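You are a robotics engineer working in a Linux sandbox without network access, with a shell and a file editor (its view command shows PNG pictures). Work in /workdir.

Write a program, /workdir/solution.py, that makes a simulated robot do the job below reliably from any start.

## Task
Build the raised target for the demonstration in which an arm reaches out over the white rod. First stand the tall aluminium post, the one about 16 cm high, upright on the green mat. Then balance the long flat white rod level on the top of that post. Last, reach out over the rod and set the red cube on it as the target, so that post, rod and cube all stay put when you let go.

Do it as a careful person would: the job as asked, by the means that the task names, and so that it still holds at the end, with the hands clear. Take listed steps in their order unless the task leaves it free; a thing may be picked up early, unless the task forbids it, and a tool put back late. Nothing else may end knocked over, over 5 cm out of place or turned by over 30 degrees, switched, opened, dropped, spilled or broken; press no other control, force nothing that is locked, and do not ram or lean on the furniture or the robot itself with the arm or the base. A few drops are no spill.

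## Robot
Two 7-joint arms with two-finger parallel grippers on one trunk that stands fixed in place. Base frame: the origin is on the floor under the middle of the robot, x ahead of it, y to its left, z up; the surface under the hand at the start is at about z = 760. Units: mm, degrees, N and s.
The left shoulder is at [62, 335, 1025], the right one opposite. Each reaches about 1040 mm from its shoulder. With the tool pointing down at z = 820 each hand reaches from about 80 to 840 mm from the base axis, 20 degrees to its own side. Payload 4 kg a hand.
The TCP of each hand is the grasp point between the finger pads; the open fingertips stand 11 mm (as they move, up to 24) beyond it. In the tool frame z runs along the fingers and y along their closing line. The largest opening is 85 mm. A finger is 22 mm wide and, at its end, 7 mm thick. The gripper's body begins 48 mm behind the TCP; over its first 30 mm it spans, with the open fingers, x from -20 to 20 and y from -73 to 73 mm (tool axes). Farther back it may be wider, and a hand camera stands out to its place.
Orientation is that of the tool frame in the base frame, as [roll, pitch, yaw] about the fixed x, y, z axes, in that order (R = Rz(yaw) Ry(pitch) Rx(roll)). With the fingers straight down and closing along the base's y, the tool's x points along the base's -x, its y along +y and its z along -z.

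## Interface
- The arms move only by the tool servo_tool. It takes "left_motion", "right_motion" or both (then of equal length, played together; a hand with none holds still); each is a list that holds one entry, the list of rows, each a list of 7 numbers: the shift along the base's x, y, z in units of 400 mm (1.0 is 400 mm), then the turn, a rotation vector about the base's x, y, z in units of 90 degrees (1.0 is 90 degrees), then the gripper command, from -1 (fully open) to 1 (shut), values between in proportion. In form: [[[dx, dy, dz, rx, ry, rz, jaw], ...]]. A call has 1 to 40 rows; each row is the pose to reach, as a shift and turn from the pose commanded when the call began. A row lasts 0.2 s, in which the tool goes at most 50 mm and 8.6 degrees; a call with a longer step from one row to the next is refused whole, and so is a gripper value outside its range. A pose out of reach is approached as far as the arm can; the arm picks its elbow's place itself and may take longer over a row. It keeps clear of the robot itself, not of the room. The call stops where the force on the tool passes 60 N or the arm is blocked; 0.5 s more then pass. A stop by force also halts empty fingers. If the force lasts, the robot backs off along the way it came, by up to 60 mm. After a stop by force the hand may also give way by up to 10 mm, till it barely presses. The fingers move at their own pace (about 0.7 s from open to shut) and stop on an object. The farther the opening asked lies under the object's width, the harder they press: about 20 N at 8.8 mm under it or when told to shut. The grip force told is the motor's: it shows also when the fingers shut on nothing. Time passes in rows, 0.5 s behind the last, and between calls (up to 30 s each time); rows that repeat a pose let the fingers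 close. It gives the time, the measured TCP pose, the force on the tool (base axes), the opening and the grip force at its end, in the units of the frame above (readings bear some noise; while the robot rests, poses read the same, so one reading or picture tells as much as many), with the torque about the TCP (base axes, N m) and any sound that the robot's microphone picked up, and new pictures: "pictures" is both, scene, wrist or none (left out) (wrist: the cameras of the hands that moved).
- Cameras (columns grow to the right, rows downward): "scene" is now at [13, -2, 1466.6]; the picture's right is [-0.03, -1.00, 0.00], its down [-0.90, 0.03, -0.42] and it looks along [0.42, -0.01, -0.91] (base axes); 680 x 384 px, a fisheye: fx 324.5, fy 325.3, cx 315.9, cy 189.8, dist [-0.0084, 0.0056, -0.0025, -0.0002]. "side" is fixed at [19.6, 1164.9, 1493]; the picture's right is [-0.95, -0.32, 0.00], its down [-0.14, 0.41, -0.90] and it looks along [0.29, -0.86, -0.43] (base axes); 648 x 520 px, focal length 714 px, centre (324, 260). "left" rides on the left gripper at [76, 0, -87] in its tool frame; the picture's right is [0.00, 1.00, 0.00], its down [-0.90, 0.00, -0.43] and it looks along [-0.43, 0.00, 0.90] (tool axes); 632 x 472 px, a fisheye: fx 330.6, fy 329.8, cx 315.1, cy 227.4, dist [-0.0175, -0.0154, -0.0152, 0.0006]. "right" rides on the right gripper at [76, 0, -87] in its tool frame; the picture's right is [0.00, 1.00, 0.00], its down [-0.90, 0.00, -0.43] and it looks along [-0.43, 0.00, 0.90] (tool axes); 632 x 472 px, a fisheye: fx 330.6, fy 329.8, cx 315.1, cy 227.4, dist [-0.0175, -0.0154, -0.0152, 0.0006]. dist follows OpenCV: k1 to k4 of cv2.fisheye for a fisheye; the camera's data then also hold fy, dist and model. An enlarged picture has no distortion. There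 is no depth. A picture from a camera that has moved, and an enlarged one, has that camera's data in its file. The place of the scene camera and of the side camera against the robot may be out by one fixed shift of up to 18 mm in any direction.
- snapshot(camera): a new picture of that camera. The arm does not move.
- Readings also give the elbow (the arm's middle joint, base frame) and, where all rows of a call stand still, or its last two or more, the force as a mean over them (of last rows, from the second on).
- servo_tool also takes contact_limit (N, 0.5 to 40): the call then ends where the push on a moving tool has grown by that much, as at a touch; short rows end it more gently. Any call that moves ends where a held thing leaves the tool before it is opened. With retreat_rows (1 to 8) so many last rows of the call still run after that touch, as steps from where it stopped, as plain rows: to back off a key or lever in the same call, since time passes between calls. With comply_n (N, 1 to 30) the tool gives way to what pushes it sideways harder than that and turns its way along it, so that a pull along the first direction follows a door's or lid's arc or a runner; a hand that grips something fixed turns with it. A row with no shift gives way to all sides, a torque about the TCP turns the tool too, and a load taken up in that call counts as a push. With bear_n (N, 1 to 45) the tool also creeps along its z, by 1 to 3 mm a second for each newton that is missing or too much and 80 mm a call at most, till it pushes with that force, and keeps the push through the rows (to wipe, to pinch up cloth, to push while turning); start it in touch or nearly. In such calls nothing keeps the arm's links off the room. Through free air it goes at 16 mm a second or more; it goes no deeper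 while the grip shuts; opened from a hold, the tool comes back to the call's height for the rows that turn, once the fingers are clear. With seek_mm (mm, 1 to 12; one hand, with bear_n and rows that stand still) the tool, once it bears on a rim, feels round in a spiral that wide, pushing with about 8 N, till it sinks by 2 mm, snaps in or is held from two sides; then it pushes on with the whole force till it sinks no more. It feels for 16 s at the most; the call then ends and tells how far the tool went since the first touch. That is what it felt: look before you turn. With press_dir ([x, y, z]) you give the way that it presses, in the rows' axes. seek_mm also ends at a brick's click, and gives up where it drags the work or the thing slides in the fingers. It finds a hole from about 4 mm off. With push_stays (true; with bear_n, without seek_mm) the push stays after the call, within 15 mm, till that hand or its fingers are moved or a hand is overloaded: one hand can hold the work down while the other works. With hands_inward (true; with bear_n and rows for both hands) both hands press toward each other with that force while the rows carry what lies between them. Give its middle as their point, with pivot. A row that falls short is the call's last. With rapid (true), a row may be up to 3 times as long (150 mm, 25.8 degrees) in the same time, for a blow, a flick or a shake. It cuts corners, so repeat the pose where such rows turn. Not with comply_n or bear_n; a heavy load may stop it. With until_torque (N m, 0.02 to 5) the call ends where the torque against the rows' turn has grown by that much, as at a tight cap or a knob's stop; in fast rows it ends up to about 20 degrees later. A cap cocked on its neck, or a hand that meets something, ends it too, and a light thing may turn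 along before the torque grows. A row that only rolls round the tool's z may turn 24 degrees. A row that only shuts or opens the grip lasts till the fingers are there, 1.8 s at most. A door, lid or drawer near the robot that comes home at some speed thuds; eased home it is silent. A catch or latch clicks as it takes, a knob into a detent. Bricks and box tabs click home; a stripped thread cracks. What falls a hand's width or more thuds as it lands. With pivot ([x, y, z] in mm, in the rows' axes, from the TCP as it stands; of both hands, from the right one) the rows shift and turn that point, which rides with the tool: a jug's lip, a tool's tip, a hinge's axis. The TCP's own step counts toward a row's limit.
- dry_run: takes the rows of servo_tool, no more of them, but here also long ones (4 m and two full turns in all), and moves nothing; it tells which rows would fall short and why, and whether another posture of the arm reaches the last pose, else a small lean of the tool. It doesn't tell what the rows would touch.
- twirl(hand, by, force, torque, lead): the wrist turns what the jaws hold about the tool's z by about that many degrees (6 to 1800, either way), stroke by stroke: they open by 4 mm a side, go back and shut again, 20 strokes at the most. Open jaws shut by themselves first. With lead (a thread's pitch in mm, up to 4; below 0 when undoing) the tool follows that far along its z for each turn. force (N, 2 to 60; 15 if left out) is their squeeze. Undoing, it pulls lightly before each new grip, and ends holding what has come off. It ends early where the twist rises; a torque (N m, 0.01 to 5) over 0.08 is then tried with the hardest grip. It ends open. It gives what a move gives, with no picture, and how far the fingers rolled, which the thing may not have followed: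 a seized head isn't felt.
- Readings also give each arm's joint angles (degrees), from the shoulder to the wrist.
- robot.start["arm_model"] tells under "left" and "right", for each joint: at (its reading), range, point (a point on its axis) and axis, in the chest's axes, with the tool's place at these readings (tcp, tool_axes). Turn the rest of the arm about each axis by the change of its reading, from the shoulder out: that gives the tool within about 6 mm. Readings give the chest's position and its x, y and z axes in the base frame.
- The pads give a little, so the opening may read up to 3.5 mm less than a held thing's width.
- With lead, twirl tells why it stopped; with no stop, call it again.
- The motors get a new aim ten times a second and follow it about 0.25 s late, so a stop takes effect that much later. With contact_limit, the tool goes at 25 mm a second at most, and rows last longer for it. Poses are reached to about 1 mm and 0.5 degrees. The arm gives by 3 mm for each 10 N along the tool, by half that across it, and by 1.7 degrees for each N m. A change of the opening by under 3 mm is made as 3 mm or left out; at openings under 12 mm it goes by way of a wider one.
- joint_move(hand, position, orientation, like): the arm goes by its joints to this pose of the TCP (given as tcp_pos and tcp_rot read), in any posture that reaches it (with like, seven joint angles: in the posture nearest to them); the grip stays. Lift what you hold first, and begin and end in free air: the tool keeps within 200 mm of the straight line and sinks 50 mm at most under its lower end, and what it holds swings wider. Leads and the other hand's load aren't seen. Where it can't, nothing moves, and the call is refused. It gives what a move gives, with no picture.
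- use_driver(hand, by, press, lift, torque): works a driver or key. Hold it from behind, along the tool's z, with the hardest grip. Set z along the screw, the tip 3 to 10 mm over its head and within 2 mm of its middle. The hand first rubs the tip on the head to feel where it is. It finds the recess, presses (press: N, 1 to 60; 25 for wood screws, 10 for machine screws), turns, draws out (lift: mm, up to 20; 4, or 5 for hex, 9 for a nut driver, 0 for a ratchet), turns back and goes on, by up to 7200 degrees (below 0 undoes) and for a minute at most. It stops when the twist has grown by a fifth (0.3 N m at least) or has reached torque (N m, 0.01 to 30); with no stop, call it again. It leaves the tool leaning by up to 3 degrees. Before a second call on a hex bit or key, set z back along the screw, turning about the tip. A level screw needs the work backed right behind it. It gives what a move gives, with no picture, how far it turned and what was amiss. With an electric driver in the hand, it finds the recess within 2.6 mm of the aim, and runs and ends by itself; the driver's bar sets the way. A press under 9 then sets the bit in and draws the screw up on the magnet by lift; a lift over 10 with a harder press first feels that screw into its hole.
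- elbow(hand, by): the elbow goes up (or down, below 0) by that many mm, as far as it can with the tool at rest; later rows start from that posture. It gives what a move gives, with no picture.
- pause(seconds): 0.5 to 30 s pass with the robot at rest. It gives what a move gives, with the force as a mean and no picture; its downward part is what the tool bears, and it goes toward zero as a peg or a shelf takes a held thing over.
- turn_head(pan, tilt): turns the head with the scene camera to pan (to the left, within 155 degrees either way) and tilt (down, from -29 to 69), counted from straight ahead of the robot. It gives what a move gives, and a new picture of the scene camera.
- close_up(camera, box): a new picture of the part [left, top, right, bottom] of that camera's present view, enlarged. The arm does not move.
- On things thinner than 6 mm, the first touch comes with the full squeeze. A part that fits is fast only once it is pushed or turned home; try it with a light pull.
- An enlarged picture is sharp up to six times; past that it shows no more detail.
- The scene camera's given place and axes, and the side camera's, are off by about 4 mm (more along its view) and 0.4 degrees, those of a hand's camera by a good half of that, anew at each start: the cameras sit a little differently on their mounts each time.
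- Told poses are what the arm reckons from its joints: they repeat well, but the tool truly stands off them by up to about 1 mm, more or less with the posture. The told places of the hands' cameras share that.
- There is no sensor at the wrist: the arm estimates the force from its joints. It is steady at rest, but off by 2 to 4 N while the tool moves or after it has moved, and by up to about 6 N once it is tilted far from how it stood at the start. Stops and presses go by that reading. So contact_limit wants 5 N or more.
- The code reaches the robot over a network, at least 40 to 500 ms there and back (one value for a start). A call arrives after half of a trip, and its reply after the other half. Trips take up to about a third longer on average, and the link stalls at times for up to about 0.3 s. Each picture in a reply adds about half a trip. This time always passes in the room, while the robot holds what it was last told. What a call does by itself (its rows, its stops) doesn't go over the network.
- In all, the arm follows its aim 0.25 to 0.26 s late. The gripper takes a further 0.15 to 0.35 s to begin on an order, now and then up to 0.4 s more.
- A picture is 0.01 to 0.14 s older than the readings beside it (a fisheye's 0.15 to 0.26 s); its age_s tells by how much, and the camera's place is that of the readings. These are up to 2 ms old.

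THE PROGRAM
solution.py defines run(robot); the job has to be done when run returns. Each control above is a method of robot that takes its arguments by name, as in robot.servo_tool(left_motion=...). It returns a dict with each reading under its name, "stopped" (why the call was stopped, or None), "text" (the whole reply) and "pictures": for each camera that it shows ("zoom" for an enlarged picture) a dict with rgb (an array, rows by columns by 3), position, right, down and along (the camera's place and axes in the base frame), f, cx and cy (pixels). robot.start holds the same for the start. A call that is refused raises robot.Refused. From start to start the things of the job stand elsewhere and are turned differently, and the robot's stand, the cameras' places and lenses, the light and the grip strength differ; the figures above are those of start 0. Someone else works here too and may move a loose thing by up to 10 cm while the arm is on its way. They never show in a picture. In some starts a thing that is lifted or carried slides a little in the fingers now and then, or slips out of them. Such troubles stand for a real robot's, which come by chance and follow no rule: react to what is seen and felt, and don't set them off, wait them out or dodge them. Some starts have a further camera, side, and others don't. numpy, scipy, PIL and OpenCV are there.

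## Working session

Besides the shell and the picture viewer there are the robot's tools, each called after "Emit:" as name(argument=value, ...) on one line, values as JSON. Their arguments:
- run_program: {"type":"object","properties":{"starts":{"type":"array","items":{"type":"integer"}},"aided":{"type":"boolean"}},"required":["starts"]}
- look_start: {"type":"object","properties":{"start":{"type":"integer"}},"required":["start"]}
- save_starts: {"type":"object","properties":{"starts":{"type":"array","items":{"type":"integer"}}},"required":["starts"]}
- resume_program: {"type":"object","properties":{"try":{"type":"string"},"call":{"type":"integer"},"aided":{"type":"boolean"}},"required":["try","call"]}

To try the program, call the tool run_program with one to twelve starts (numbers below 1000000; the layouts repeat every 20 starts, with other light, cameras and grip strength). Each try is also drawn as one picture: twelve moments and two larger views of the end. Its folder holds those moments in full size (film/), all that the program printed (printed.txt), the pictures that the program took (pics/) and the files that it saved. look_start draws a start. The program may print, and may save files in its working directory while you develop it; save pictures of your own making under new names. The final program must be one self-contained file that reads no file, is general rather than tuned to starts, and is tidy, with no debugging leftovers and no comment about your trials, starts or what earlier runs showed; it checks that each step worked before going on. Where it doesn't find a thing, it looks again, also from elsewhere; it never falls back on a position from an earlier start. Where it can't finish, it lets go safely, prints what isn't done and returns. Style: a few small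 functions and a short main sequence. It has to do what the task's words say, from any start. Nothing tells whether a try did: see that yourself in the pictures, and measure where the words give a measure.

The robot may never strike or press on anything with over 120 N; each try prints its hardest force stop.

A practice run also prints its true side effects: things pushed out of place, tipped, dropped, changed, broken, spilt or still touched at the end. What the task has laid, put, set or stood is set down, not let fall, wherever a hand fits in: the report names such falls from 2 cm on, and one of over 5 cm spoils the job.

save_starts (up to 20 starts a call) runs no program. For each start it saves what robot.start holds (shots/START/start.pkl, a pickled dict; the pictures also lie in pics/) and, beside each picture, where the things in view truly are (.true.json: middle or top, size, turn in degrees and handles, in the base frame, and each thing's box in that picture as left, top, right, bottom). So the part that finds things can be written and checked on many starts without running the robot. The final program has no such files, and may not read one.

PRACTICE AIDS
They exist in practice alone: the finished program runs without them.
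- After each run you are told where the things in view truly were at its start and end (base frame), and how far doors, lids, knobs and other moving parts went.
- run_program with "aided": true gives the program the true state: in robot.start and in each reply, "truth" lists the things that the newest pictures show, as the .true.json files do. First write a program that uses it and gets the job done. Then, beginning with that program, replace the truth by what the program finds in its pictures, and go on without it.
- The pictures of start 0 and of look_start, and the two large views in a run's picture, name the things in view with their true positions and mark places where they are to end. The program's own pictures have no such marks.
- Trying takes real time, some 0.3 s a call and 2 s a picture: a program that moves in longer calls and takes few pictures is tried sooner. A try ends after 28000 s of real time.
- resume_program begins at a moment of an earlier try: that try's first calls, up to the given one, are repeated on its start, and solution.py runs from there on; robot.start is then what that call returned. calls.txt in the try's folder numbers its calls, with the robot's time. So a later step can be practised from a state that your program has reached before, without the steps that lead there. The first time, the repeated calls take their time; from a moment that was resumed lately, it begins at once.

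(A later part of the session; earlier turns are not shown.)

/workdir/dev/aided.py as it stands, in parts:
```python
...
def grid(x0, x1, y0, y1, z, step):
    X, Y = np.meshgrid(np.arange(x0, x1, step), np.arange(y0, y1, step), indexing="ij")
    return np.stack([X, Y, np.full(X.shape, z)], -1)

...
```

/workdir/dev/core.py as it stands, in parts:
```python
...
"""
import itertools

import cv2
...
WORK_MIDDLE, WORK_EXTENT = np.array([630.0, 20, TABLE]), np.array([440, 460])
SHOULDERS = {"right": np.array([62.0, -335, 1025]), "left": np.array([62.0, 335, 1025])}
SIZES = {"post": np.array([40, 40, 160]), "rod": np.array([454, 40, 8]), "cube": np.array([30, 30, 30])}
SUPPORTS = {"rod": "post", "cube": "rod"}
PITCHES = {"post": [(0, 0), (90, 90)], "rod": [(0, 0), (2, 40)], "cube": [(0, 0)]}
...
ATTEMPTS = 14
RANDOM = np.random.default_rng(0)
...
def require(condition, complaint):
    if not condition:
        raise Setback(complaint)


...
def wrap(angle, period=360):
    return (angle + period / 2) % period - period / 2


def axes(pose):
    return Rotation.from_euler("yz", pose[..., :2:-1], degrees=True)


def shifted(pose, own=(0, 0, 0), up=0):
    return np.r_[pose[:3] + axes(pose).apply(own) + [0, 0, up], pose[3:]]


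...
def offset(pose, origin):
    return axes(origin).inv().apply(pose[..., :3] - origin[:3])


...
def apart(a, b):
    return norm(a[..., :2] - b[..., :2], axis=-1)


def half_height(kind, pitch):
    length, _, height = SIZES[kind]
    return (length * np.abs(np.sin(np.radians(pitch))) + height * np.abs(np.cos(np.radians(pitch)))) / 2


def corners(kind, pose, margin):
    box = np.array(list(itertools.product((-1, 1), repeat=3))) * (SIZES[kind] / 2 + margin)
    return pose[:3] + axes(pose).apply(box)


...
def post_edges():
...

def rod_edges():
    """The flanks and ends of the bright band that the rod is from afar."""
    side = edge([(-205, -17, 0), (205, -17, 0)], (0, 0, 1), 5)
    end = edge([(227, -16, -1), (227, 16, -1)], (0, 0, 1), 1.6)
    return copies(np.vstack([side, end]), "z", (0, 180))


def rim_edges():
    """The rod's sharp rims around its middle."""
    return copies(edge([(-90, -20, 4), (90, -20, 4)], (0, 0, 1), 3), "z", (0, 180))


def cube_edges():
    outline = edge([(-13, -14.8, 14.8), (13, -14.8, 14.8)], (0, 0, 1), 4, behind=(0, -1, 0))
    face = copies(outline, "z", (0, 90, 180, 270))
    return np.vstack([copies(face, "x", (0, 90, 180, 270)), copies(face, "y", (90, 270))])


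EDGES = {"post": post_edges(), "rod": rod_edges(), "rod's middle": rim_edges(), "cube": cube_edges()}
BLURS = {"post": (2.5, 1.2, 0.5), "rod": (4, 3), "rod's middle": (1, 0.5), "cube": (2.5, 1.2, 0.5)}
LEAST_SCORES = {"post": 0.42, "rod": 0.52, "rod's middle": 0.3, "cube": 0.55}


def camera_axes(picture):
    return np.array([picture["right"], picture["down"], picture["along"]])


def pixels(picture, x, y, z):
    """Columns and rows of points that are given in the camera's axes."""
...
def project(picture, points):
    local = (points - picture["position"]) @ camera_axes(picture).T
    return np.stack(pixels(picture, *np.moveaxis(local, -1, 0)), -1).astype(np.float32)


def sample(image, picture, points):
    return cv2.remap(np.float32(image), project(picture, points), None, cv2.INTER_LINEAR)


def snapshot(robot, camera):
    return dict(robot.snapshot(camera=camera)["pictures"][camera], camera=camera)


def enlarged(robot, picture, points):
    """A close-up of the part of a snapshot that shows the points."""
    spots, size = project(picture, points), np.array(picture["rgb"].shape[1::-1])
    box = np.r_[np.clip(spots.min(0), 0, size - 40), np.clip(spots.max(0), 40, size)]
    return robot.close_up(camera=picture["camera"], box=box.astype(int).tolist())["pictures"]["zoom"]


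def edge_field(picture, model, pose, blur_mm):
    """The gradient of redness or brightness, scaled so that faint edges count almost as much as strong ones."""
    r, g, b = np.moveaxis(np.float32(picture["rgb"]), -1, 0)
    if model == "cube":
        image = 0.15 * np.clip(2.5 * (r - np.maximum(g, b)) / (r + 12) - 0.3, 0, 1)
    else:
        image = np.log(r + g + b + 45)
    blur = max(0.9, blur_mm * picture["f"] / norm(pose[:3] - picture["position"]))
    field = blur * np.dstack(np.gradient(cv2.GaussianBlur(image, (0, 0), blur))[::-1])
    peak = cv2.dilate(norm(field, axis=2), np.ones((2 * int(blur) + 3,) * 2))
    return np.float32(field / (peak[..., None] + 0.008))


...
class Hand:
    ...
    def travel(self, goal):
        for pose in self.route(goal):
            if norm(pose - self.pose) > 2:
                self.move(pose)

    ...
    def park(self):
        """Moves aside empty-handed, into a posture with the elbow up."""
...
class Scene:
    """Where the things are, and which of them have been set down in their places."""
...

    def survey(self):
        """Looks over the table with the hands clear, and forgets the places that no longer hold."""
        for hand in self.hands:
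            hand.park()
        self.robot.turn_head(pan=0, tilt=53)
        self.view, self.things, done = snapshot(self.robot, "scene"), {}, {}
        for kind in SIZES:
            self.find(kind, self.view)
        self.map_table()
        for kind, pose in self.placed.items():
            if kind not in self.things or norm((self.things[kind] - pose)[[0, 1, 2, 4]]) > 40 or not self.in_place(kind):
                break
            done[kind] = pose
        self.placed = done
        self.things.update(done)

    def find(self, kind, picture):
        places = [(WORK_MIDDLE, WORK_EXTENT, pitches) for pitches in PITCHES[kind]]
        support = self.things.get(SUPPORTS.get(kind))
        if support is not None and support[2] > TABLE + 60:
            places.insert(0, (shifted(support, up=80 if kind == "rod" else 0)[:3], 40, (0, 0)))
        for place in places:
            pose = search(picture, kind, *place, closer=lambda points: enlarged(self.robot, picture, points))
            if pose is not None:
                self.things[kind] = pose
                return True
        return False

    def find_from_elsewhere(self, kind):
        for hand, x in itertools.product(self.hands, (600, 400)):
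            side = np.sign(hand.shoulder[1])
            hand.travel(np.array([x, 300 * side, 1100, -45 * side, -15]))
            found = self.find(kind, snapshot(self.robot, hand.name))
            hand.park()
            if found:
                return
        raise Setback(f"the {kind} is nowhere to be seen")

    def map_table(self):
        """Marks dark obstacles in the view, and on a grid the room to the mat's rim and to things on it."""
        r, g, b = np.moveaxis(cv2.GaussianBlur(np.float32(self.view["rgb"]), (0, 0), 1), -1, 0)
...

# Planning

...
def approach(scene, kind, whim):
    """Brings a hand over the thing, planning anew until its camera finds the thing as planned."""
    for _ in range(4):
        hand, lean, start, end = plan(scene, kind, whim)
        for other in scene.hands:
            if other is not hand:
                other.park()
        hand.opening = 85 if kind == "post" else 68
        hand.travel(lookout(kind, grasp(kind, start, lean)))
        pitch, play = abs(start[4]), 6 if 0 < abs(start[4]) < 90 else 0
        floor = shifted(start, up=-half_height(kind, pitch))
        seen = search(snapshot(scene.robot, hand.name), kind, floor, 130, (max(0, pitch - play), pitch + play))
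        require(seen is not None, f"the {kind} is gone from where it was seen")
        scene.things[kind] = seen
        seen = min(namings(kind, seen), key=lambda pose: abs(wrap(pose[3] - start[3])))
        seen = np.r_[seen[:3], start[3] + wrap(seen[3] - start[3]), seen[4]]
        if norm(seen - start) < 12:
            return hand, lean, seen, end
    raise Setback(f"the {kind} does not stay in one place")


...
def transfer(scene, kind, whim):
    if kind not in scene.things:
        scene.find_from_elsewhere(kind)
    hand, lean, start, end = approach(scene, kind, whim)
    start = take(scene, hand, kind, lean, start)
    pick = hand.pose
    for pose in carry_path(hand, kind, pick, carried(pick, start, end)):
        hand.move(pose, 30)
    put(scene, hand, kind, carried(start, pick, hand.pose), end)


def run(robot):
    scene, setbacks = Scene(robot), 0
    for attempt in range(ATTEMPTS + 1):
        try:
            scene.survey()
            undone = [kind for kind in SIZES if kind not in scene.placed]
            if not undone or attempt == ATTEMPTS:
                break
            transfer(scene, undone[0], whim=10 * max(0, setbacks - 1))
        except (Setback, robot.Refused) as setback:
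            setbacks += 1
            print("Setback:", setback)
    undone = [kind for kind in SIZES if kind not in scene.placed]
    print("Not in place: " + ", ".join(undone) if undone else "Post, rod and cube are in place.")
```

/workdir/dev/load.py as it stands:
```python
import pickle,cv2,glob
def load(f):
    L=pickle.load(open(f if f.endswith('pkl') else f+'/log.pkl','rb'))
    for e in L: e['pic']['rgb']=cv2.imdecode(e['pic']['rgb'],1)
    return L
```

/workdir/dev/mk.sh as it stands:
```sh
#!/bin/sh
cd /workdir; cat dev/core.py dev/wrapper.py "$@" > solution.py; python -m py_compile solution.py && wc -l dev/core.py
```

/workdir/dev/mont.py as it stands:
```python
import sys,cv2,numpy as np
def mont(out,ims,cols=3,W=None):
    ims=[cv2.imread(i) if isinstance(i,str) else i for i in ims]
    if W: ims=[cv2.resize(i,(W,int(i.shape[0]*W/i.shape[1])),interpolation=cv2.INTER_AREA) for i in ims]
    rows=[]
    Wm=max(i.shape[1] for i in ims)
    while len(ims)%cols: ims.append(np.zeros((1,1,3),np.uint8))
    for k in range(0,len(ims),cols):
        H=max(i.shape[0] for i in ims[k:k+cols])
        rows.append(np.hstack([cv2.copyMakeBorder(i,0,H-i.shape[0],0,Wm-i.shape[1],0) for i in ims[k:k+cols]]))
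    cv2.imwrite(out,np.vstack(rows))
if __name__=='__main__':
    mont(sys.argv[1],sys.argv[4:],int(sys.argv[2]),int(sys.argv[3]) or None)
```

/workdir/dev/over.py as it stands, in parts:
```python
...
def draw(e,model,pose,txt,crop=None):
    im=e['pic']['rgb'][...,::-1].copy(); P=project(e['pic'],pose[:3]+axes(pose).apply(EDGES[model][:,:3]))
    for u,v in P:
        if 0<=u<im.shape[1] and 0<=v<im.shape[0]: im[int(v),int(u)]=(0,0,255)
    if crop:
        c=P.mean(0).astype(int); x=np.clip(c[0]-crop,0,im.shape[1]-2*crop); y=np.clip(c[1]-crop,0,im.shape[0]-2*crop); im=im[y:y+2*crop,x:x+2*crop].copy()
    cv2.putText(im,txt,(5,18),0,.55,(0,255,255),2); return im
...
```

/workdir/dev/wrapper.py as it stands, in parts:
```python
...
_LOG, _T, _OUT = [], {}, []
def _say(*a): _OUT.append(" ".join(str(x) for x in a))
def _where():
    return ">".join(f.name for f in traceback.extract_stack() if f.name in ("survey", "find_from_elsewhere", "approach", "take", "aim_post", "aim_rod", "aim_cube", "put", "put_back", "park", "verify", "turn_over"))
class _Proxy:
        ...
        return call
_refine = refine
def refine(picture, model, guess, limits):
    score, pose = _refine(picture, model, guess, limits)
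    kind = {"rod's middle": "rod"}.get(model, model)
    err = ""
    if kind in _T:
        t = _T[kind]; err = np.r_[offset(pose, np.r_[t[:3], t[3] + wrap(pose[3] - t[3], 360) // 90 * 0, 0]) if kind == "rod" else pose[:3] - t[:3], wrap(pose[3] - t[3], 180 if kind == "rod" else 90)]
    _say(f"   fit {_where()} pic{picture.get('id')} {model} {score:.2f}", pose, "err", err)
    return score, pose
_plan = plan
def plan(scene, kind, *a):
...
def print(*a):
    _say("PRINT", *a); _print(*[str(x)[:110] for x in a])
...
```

View /workdir/start0/pics/000_scene.png

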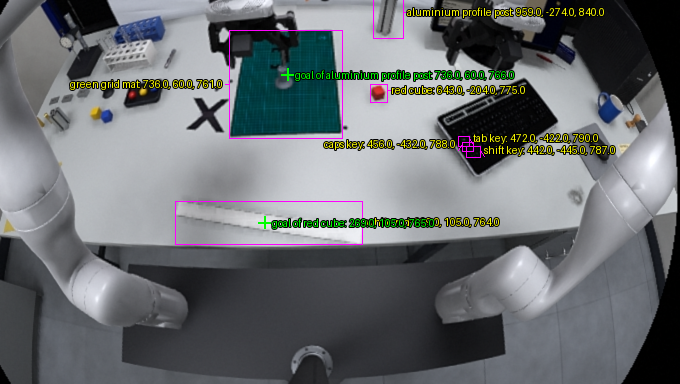

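```bash
cd /workdir && cat > dev/t8.py <<'E'
import sys,pickle; sys.path.insert(0,'dev')
from core import *
C=pickle.load(open('dev/postset.pkl','rb'))
for k in sorted(C):
    out=[]
    for p,pose,_ in C[k][:10]:
        pts=pose[:3]+axes(pose).apply(RANDOM.uniform(-.45,.45,(400,3))*SIZES['post'])
        r,g,b=sample(p['rgb'],p,pts[None])[0].T
        green=(g>1.5*r+8)&(g>.75*b); s=r+g+b
        out.append('%d/%d/%d/%d'%(100*green.mean(),np.percentile(s,10),np.percentile(s,50),np.percentile(p['rgb'].sum(2),90)))
    print(' '.join(k).ljust(28),*out)
E
python dev/t8.py; grep -h TRUTH runs/006*/log.txt | wc -l
```

```text
approa raw  TRUE             0/247/376/623 0/78/324/577 0/122/331/535 0/90/158/566 6/26/346/597 0/162/340/580 0/167/353/534 0/119/246/648 0/99/423/636
approa raw  TRUE cov         46/49/168/565 2/63/106/567 72/92/120/602 2/104/522/642
approa raw  false            75/75/102/568
approa raw lying TRUE        0/171/395/563
approa raw lying false       0/5/18/623 0/13/36/578 0/3/14/606 0/4/15/574 0/7/22/567 0/2/11/561 58/70/120/561 60/75/130/601 53/0/86/501 0/102/271/594
find_f raw  TRUE cov         13/50/140/614 13/29/141/638 10/60/162/660 0/0/141/644 0/0/201/640 0/118/234/581 0/110/235/573 0/47/190/558 1/130/331/587 0/52/198/624
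find_f raw  false            0/13/26/661 88/9/108/596 88/20/109/606 81/77/112/607 0/5/16/590 0/8/28/652 0/5/17/535 0/10/23/543 0/2/13/555 99/78/95/570
find_f raw lying false       0/21/36/680 0/22/36/670 0/16/30/590 0/17/189/582 0/14/202/556 60/82/123/574 0/13/193/555 0/10/187/564 61/81/130/602 55/84/140/582
find_f zoom  TRUE cov        6/49/117/490 11/47/136/511 7/42/114/455 0/50/179/541 0/57/190/592 0/65/194/512 0/63/183/501 0/60/168/497 0/40/282/532 1/43/151/521
find_f zoom  false           99/73/90/585 98/62/76/512 0/11/17/488 55/71/124/426 84/57/78/616 0/2/15/471 100/54/65/557 0/2/14/423 0/1/10/379 58/65/106/408
find_f zoom lying false      0/8/19/510 0/6/20/522 0/12/31/583 0/10/30/504 0/10/25/465 0/11/30/479 65/58/85/501 66/60/91/453 67/59/94/492 60/57/96/450
put raw  TRUE                9/51/598/653 0/99/226/563 0/86/214/540 0/76/218/584 0/63/174/570 2/88/182/524 0/123/243/554 7/73/675/646 0/85/238/590 0/120/277/678
survey raw  TRUE             0/116/236/629 0/133/269/589 0/85/243/548 0/79/232/546 0/88/278/623 0/179/366/621 0/207/319/578 0/89/229/579 0/161/260/645 0/109/259/644
survey raw  TRUE cov         0/119/231/632 0/116/225/632 0/121/225/632 0/81/223/592 0/78/212/592 0/103/224/592 0/87/242/549 0/97/242/549 0/112/243/549 0/103/200/627
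survey raw  false            0/3/57/625
survey raw lying TRUE        0/141/362/625
survey raw lying false       100/129/143/632 100/128/145/632 100/130/146/632 13/61/146/592 15/62/145/592 12/65/152/592 7/65/199/549 7/71/198/549 6/66/214/549 99/112/123/626
survey zoom  TRUE            0/79/191/475 0/88/246/485 0/81/228/401 0/56/172/385 0/150/306/481 0/53/172/481 0/79/233/452 0/70/202/431 0/64/210/506 0/94/320/515
survey zoom  TRUE cov        0/62/176/510 0/72/177/510 0/66/178/510 0/53/179/454 0/46/175/454 0/46/169/454 0/54/178/410 0/76/200/405 0/64/197/406 0/49/168/509
survey zoom  false           0/3/8/467
survey zoom lying TRUE       0/104/221/505
survey zoom lying false      99/81/92/524 99/81/92/524 10/124/617/527 8/34/127/457 9/36/131/457 8/37/129/458 3/35/153/410 5/31/123/413 2/48/158/410 4/56/171/484
take raw  TRUE               0/72/574/622 0/53/302/557 0/173/347/587 0/182/323/525 3/42/267/539 0/135/338/573 1/26/552/584 0/105/239/632 0/78/327/662 0/128/243/643
take raw lying TRUE          0/144/341/519
247
```

```bash
cd /workdir && python dev/over.py runs/006_start6 runs/006_start8 runs/006_start9 runs/006_start11 runs/006_start12 runs/006_start13 && echo ok
```

```text
ok
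```

View /workdir/dev/a.png

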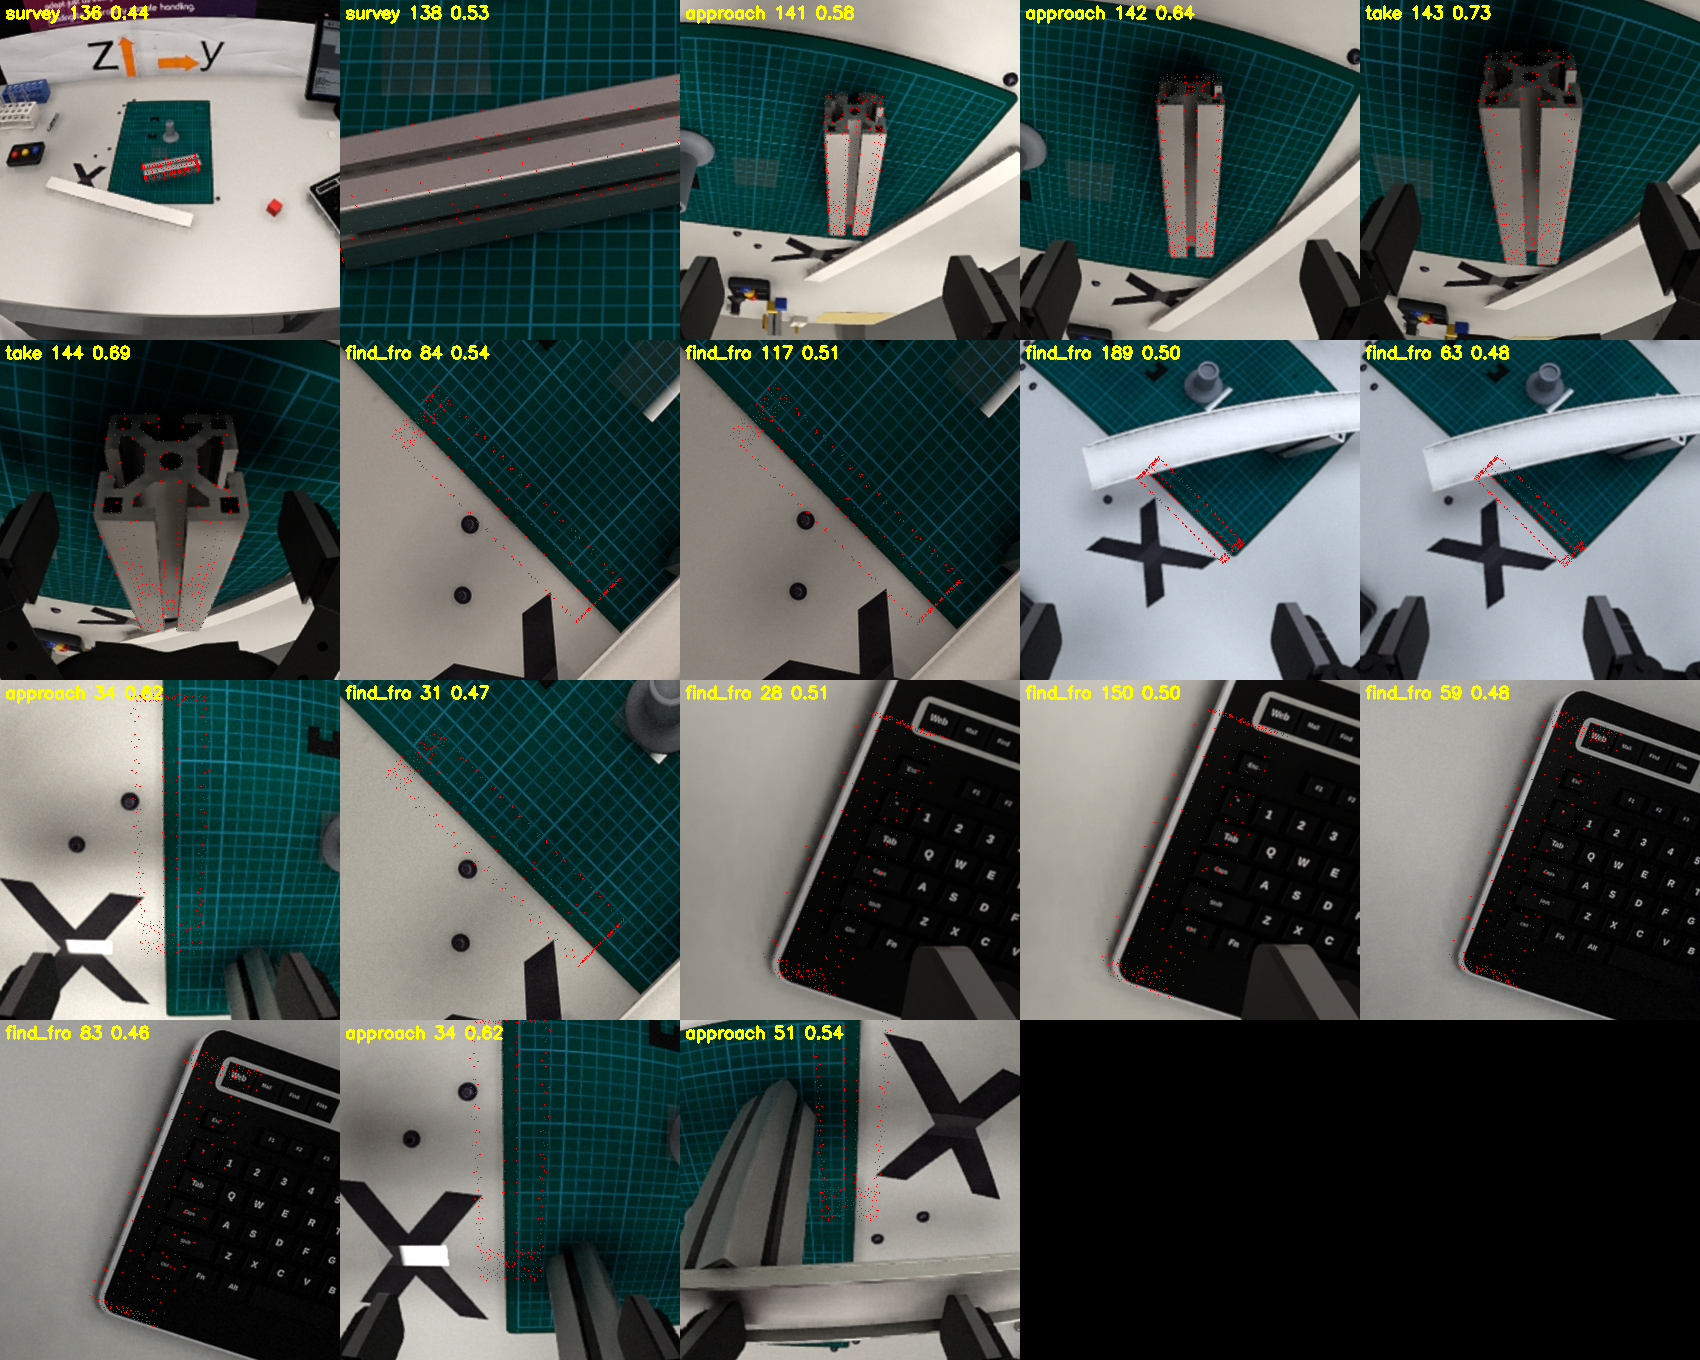

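```bash
cd /workdir && cat > dev/t8.py <<'E'
import sys,pickle; sys.path.insert(0,'dev')
from core import *
C=pickle.load(open('dev/postset.pkl','rb'))
for k in sorted(C):
    out=[]
    for p,pose,_ in C[k][:18]:
        pts=pose[:3]+axes(pose).apply(RANDOM.uniform(-.45,.45,(400,3))*SIZES['post'])
        r,g,b=sample(p['rgb'],p,pts[None])[0].T
        green=(g>1.5*r+8)&(g>.75*b); s=r+g+b
        out.append('%d'%(100*(green|(s<40)).mean()))
    print(' '.join(k).ljust(28),*out)
E
python dev/t8.py
```

```text
approa raw  TRUE             0 2 0 4 22 0 0 0 1
approa raw  TRUE cov         46 3 72 3
approa raw  false            75
approa raw lying TRUE        0
approa raw lying false       83 52 93 84 67 94 58 61 66 0 0 8 62 55 64 45
find_f raw  TRUE cov         18 21 19 28 25 0 1 11 6 5 10 8 0 0
find_f raw  false            83 98 98 82 87 67 82 75 57 99 74 56 71 70 66 100 51 54
find_f raw lying false       51 50 68 31 34 52 34 28 63 60 54 57 52 57 53 67 67 22
find_f zoom  TRUE cov        15 16 19 6 4 2 2 1 9 10 13 13 3 1
find_f zoom  false           98 99 67 55 87 94 100 91 53 53 58 91 7 62 51 91 100 100
find_f zoom lying false      84 84 68 71 77 68 64 72 68 58 59 57 61 59 53 69 69 75
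put raw  TRUE                19 0 1 0 1 9 0 14 1 0 1
survey raw  TRUE             0 0 2 1 0 0 0 0 0 0
survey raw  TRUE cov         0 0 0 2 2 0 0 0 0 0 0 1 3 1 3 1 0 2
survey raw  false            42
survey raw lying TRUE        0
survey raw lying false       100 100 100 15 16 17 7 8 12 99 9 85 7 6 26 21 5 19
survey zoom  TRUE            3 1 0 5 0 6 3 5 5 0
survey zoom  TRUE cov        3 5 3 6 6 7 8 5 6 5 7 5 6 9 10 7 3 10
survey zoom  false           62
survey zoom lying TRUE       2
survey zoom lying false      100 99 12 16 16 14 12 12 12 10 84 100 7 17 32 12 30 19
take raw  TRUE               4 8 0 0 10 0 14 3 7 5
take raw lying TRUE          1
```

```bash
cd /workdir && cp dev/core.py dev/core_v1.py && python - <<'E'
import re
s=open('dev/core.py').read()
def sub(a,b,cnt=1):
    global s
    assert s.count(a)>=1,a
    s=s.replace(a,b,cnt)

sub('''EDGES = {"post": post_edges(), "rod": rod_edges(), "rod's middle": rim_edges(), "cube": cube_edges()}
BLURS = {"post": (2.5, 1.2, 0.5), "rod": (4, 3), "rod's middle": (1, 0.5), "cube": (2.5, 1.2, 0.5)}
LEAST_SCORES = {"post": 0.42, "rod": 0.52, "rod's middle": 0.3, "cube": 0.55}
''','''Model = collections.namedtuple("Model", "name kind edges blurs least_score")
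MODELS = {model.name: model for model in (
    Model("post", "post", post_edges(), (2.5, 1.2, 0.5), 0.42),
    Model("post's foot", "post", foot_edges(), (2.5, 1.2, 0.5), 0.5),
    Model("rod", "rod", rod_edges(), (4, 3), 0.52),
    Model("rod's middle", "rod", rim_edges(), (1, 0.5), 0.3),
    Model("cube", "cube", cube_edges(), (2.5, 1.2, 0.5), 0.55))}
''')
sub('import itertools\n','import collections\nimport itertools\n')
sub('''def rod_edges():''','''def foot_edges():
    """What shows of the post under the rod."""
    edges = post_edges()
    height, upright, signed = edges[:, 2], np.abs(edges[:, 5]) > 0.9, edges[:, 12] > 0
    return edges[(upright & (height < 40)) | ((height < -79) & ~signed)]


def rod_edges():''')
a=s.index('def edge_field'); b=s.index('# Arms')
s=s[:a]+'''def colours(picture):
    """Where a picture has the green of the mat, and its brightness."""
    r, g, b = np.moveaxis(cv2.GaussianBlur(np.float32(picture["rgb"]), (0, 0), 1), -1, 0)
    return (g > 1.5 * r + 8) & (g > 0.75 * b), r + g + b


def looks_like_metal(picture, pose):
    green, brightness = colours(picture)
    body = pose[:3] + axes(pose).apply(RANDOM.uniform(-0.45, 0.45, (400, 3)) * SIZES["post"])
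    return sample(green | (brightness < 40), picture, body[None]).mean() < 0.4


def edge_field(picture, model, pose, blur_mm):
    """The gradient of redness or brightness, scaled so that faint edges count almost as much as strong ones."""
    r, g, b = np.moveaxis(np.float32(picture["rgb"]), -1, 0)
    if model.kind == "cube":
        image = 0.15 * np.clip(2.5 * (r - np.maximum(g, b)) / (r + 12) - 0.3, 0, 1)
    else:
        image = np.log(r + g + b + 45)
    blur = max(0.9, blur_mm * picture["f"] / norm(pose[:3] - picture["position"]))
    field = blur * np.dstack(np.gradient(cv2.GaussianBlur(image, (0, 0), blur))[::-1])
    peak = cv2.dilate(norm(field, axis=2), np.ones((2 * int(blur) + 3,) * 2))
    return np.float32(field / (peak[..., None] + 0.008))


def match(picture, field, model, poses, samples=None):
    """For each pose, how well the edges lie on those of the picture: 1 at best, 0 by chance."""
    edges = np.random.default_rng(0).permutation(model.edges)[:samples]
    turn = np.float32(camera_axes(picture) @ axes(poses).as_matrix()).swapaxes(0, 1)
    centre = np.float32(camera_axes(picture) @ (poses[:, :3] - picture["position"]).T)[..., None]
    point, tangent, normal, behind = (turn @ np.float32(edges[:, i:i + 3].T) for i in (0, 3, 6, 9))
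    point += centre
    u, v = pixels(picture, *point)
    du, dv = np.subtract(pixels(picture, *(point + tangent)), (u, v))
    gu, gv = np.moveaxis(cv2.remap(field, u, v, cv2.INTER_LINEAR), -1, 0)
    across, along = (gu * dv - gv * du, gu * du + gv * dv) / (np.sqrt(du * du + dv * dv) + 1e-6)
    if model.name == "rod":
        return np.minimum(across[:, edges[:, 1] > 0].mean(1), across[:, edges[:, 1] < 0].mean(1))
    fit = np.where(edges[:, 12] > 0, across, np.abs(across) - np.abs(along))
    sight = point / norm(centre, axis=0)
    weight = np.clip(-5 * (sight * normal).sum(0), 0, 1) * ((sight * behind).sum(0) >= 0)
    return (fit * weight).sum(1) / (weight.sum(1) + 1e-6)


def scattered(pose, offsets):
    """The poses at these offsets (along, across, up, yaw, pitch) from a pose."""
    turn = Rotation.from_euler("z", pose[3], degrees=True)
    return pose + np.c_[turn.apply(offsets[:, :3]), offsets[:, 3:]]


def refine(picture, model, guess, limits):
    """The best fit within the limits (along, across, up, yaw, pitch)."""
    mean, cover = np.zeros(5), np.eye(5) / 4
    for blur in model.blurs:
        field = edge_field(picture, model, guess, blur)
        cover = cover + np.eye(5) / 200
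        for count in (400, 160, 160, 160, 160, 160):
            trials = np.clip(RANDOM.multivariate_normal(mean, cover, count), -1, 1)
            best = trials[match(picture, field, model, scattered(guess, trials * limits)).argsort()[-16:]]
            cover = 0.3 * cover + 0.7 * (best - mean).T @ (best - mean) / len(best)
            mean = best.mean(0)
    pose = scattered(guess, mean[None] * limits)
    plausible = model.kind != "post" or looks_like_metal(picture, pose[0])
    return Fit(plausible * match(picture, field, model, pose)[0] - model.least_score, pose[0])


def measure(picture, name, guess, limits):
    fit = refine(picture, MODELS[name], guess, limits)
    require(fit.margin > 0, f"the {name} is not where it was expected")
    return fit.pose


def ranked(fits):
    return sorted(fits, key=lambda fit: -fit.margin)


def shortlist(picture, model, poses):
    """The few distinct ones among many poses that fit the picture best."""
    field = edge_field(picture, model, poses.mean(0), model.blurs[0])
    for samples, keep in ((24 if model.kind == "rod" else 48, 2000), (300, 300)):
        parts = np.array_split(poses, len(poses) // 1000 + 1)
        scores = np.concatenate([match(picture, field, model, part, samples) for part in parts])
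        poses = poses[scores.argsort()[:-keep:-1]]
    chosen = []
    while len(poses) and len(chosen) < 4:
        chosen.append(poses[0])
        poses = poses[(np.abs(offset(poses, poses[0])) > SIZES[model.kind] / 2).any(1)]
    return chosen


def search(picture, name, floor, extent, pitches, closer=None):
    """The best fit of a thing resting within extent of the point floor; closer gives a better picture."""
    model, kind, count = MODELS[name], MODELS[name].kind, 200000
    pitch = RANDOM.uniform(*pitches, count)
    poses = np.c_[floor[:2] + extent * RANDOM.uniform(-1, 1, (count, 2)), floor[2] + half_height(kind, pitch),
                  RANDOM.uniform(-180, 180, count), pitch]
    limits = np.r_[SEARCH_LIMITS[kind], min(5, np.ptp(pitches))]
    fits = ranked(refine(picture, model, guess, limits) for guess in shortlist(picture, model, poses))
    if closer:
        fits = ranked(refine(closer(corners(kind, fit.pose, 50)), model, fit.pose, limits / 2)
                      for fit in fits if fit.margin > fits[0].margin - 0.1)
    margin, pose = fits[0]
    ray = pose[:3] - picture["position"]
    return Fit(margin, pose + np.r_[ray * (floor[2] + half_height(kind, pose[4]) - pose[2]) / ray[2], 0, 0])


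'''+s[b:]
sub('''MODELS = {''','''Fit = collections.namedtuple("Fit", "margin pose")
SEARCH_LIMITS = {"post": (20, 20, 20, 20), "rod": (100, 14, 14, 3), "cube": (12, 12, 10, 45)}
MODELS = {''')

a=s.index('    def survey(self)'); b=s.index('# Planning')
s=s[:a]+'''    def survey(self):
        """Looks over the table with the hands clear, and forgets the places that no longer hold."""
        for hand in self.hands:
            hand.park()
        self.robot.turn_head(pan=0, tilt=53)
        self.view = snapshot(self.robot, "scene")
        self.map_table()
        while self.placed and not self.confirm(list(self.placed)[-1]):
            self.placed.popitem()
        self.things = dict(self.placed)
        for kind in self.undone():
            self.find(kind, self.view)

    def undone(self):
        return [kind for kind in SIZES if kind not in self.placed]

    def search(self, picture, *where):
        return search(picture, *where, closer=lambda points: enlarged(self.robot, picture, points))

    def confirm(self, kind):
        """Whether a thing is still where it was set down, which vouches for those under it as well."""
        pose = self.placed[kind]
        floor = shifted(pose, up=-half_height(kind, 0))
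        fit = self.search(self.view, "post's foot" if kind == "post" else kind, floor, 30, (0, 0))
        pose[3] = fit.pose[3]
        return fit.margin > 0 and self.to_rim.flat[apart(self.grid, fit.pose).argmin()] > 28

    def find(self, kind, picture):
        """Tries the ways in which a thing may rest, the likelier ones counting more."""
        ways = [(WORK_MIDDLE, WORK_EXTENT, pitches) for pitches in PITCHES[kind]]
        if SUPPORTS.get(kind) in self.placed:
            ways.insert(0, (shifted(self.goal(kind), up=-half_height(kind, 0)), 40, (0, 0)))
        fits = [self.search(picture, kind, *way) for way in ways]
        fits = ranked(Fit(fit.margin - 0.15 * rank, fit.pose) for rank, fit in enumerate(fits) if fit.margin > 0)
        if fits:
            self.things[kind] = fits[0].pose

    def find_from_elsewhere(self, kind):
        for hand, x in itertools.product(self.hands, (600, 400)):
            if kind not in self.things:
                side = np.sign(hand.shoulder[1])
                hand.travel(np.array([x, 300 * side, 1100, -45 * side, -15]))
                self.find(kind, snapshot(self.robot, hand.name))
                hand.park()
        require(kind in self.things, f"the {kind} is nowhere to be seen")

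    def map_table(self):
        """Marks dark obstacles in the view, and on a grid how far inside the mat each point is."""
        green, brightness = colours(self.view)
        dark = (brightness < 0.5 * np.median(sample(brightness, self.view, self.grid))) & ~green
        self.obstacles = cv2.GaussianBlur(np.float32(dark), (0, 0), 4)
        mat = cv2.medianBlur(np.uint8(sample(green, self.view, self.grid) > 0.5), 5)
        require(mat.any(), "the green mat is nowhere to be seen")
        cv2.fillConvexPoly(mat, cv2.convexHull(cv2.findNonZero(mat)), 1)
        self.to_rim = 4 * cv2.distanceTransform(mat, cv2.DIST_L2, 5)

    def room(self):
        """On the grid, the distance to the mat's rim or to anything on it but the post."""
        free = np.uint8(colours(self.view)[0])
        outline = cv2.convexHull(np.int32(project(self.view, corners("post", self.things["post"], 10))))
        cv2.fillConvexPoly(free, outline, 1)
        free = cv2.medianBlur(np.uint8(sample(free, self.view, self.grid) > 0.5), 3)
        return np.minimum(self.to_rim, 4 * cv2.distanceTransform(free, cv2.DIST_L2, 5))

    def goal(self, kind):
        """Where a thing belongs: the post on a free part of the mat in easy reach, the others over it."""
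        if kind != "post":
            return shifted(self.placed[SUPPORTS[kind]], up=84 if kind == "rod" else 13)
        cost = np.minimum(*(apart(self.grid, shoulder) for shoulder in SHOULDERS.values()))
        cost += 20 * np.maximum(0, 62 - self.room())
        for other, distance in (("cube", 220), ("rod", 140)):
            if other in self.things:
                cost += np.maximum(0, distance - apart(self.grid, self.things[other]))
        return np.r_[self.grid.reshape(-1, 3)[cost.argmin()] + [0, 0, 80], 0, 0]


'''+s[b:]
sub('''        seen = search(snapshot(scene.robot, hand.name), kind, floor, 130, (max(0, pitch - play), pitch + play))
        require(seen is not None, f"the {kind} is gone from where it was seen")
''','''        pitches = max(0, pitch - play), pitch + play
        margin, seen = search(snapshot(scene.robot, hand.name), kind, floor, 130, pitches)
        require(margin > 0, f"the {kind} is gone from where it was seen")
''')
sub('''    if kind not in scene.things:
        scene.find_from_elsewhere(kind)
''','''    scene.find_from_elsewhere(kind)
''')
a=s.index('def run(robot)')
s=s[:a]+'''def run(robot):
    scene, setbacks = Scene(robot), 0
    for attempt in range(ATTEMPTS + 1):
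        try:
            scene.survey()
            if not scene.undone() or attempt == ATTEMPTS:
                break
            transfer(scene, scene.undone()[0], whim=10 * max(0, setbacks - 1))
        except (Setback, robot.Refused) as setback:
            setbacks += 1
            print("Setback:", setback)
    print("Not in place: " + ", ".join(scene.undone()) if scene.undone() else "Post, rod and cube are in place.")
'''
open('dev/core.py','w').write(s)

w=open('dev/wrapper.py').read()
a=w.index('_refine = refine'); b=w.index('_plan = plan')
w=w[:a]+'''_refine = refine
def refine(picture, model, guess, limits):
    fit = _refine(picture, model, guess, limits)
    kind, pose, err = model.kind, fit.pose, ""
    if kind in _T:
        t = _T[kind]; err = np.r_[offset(pose, np.r_[t[:4], 0]) if kind == "rod" else pose[:3] - t[:3], wrap(pose[3] - t[3], 180 if kind == "rod" else 90)]
    _say(f"   fit {_where()} pic{picture.get('id')} {model.name} {fit.margin + model.least_score:.2f}", pose, "err", err)
    return fit
'''+w[b:]
w=w.replace('"verify", "turn_over"','"confirm", "turn_over"')
open('dev/wrapper.py','w').write(w)
E
sed -i 's/EDGES\[model\]/MODELS[model].edges/' dev/over.py; dev/mk.sh
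```

```text
658 dev/core.py
```

```bash
cd /workdir && python - <<'E'
s=open('dev/core.py').read()
a='''        pose[3] = fit.pose[3]
        return fit.margin > 0 and self.to_rim.flat[apart(self.grid, fit.pose).argmin()] > 28
'''
b='''        pose[3] = fit.pose[3]
        on_mat = self.to_rim.flat[apart(self.grid, fit.pose).argmin()] > 28
        return fit.margin > 0 and (on_mat or kind != "post")
'''
assert a in s
open('dev/core.py','w').write(s.replace(a,b))
E
dev/mk.sh
```

```text
659 dev/core.py
```

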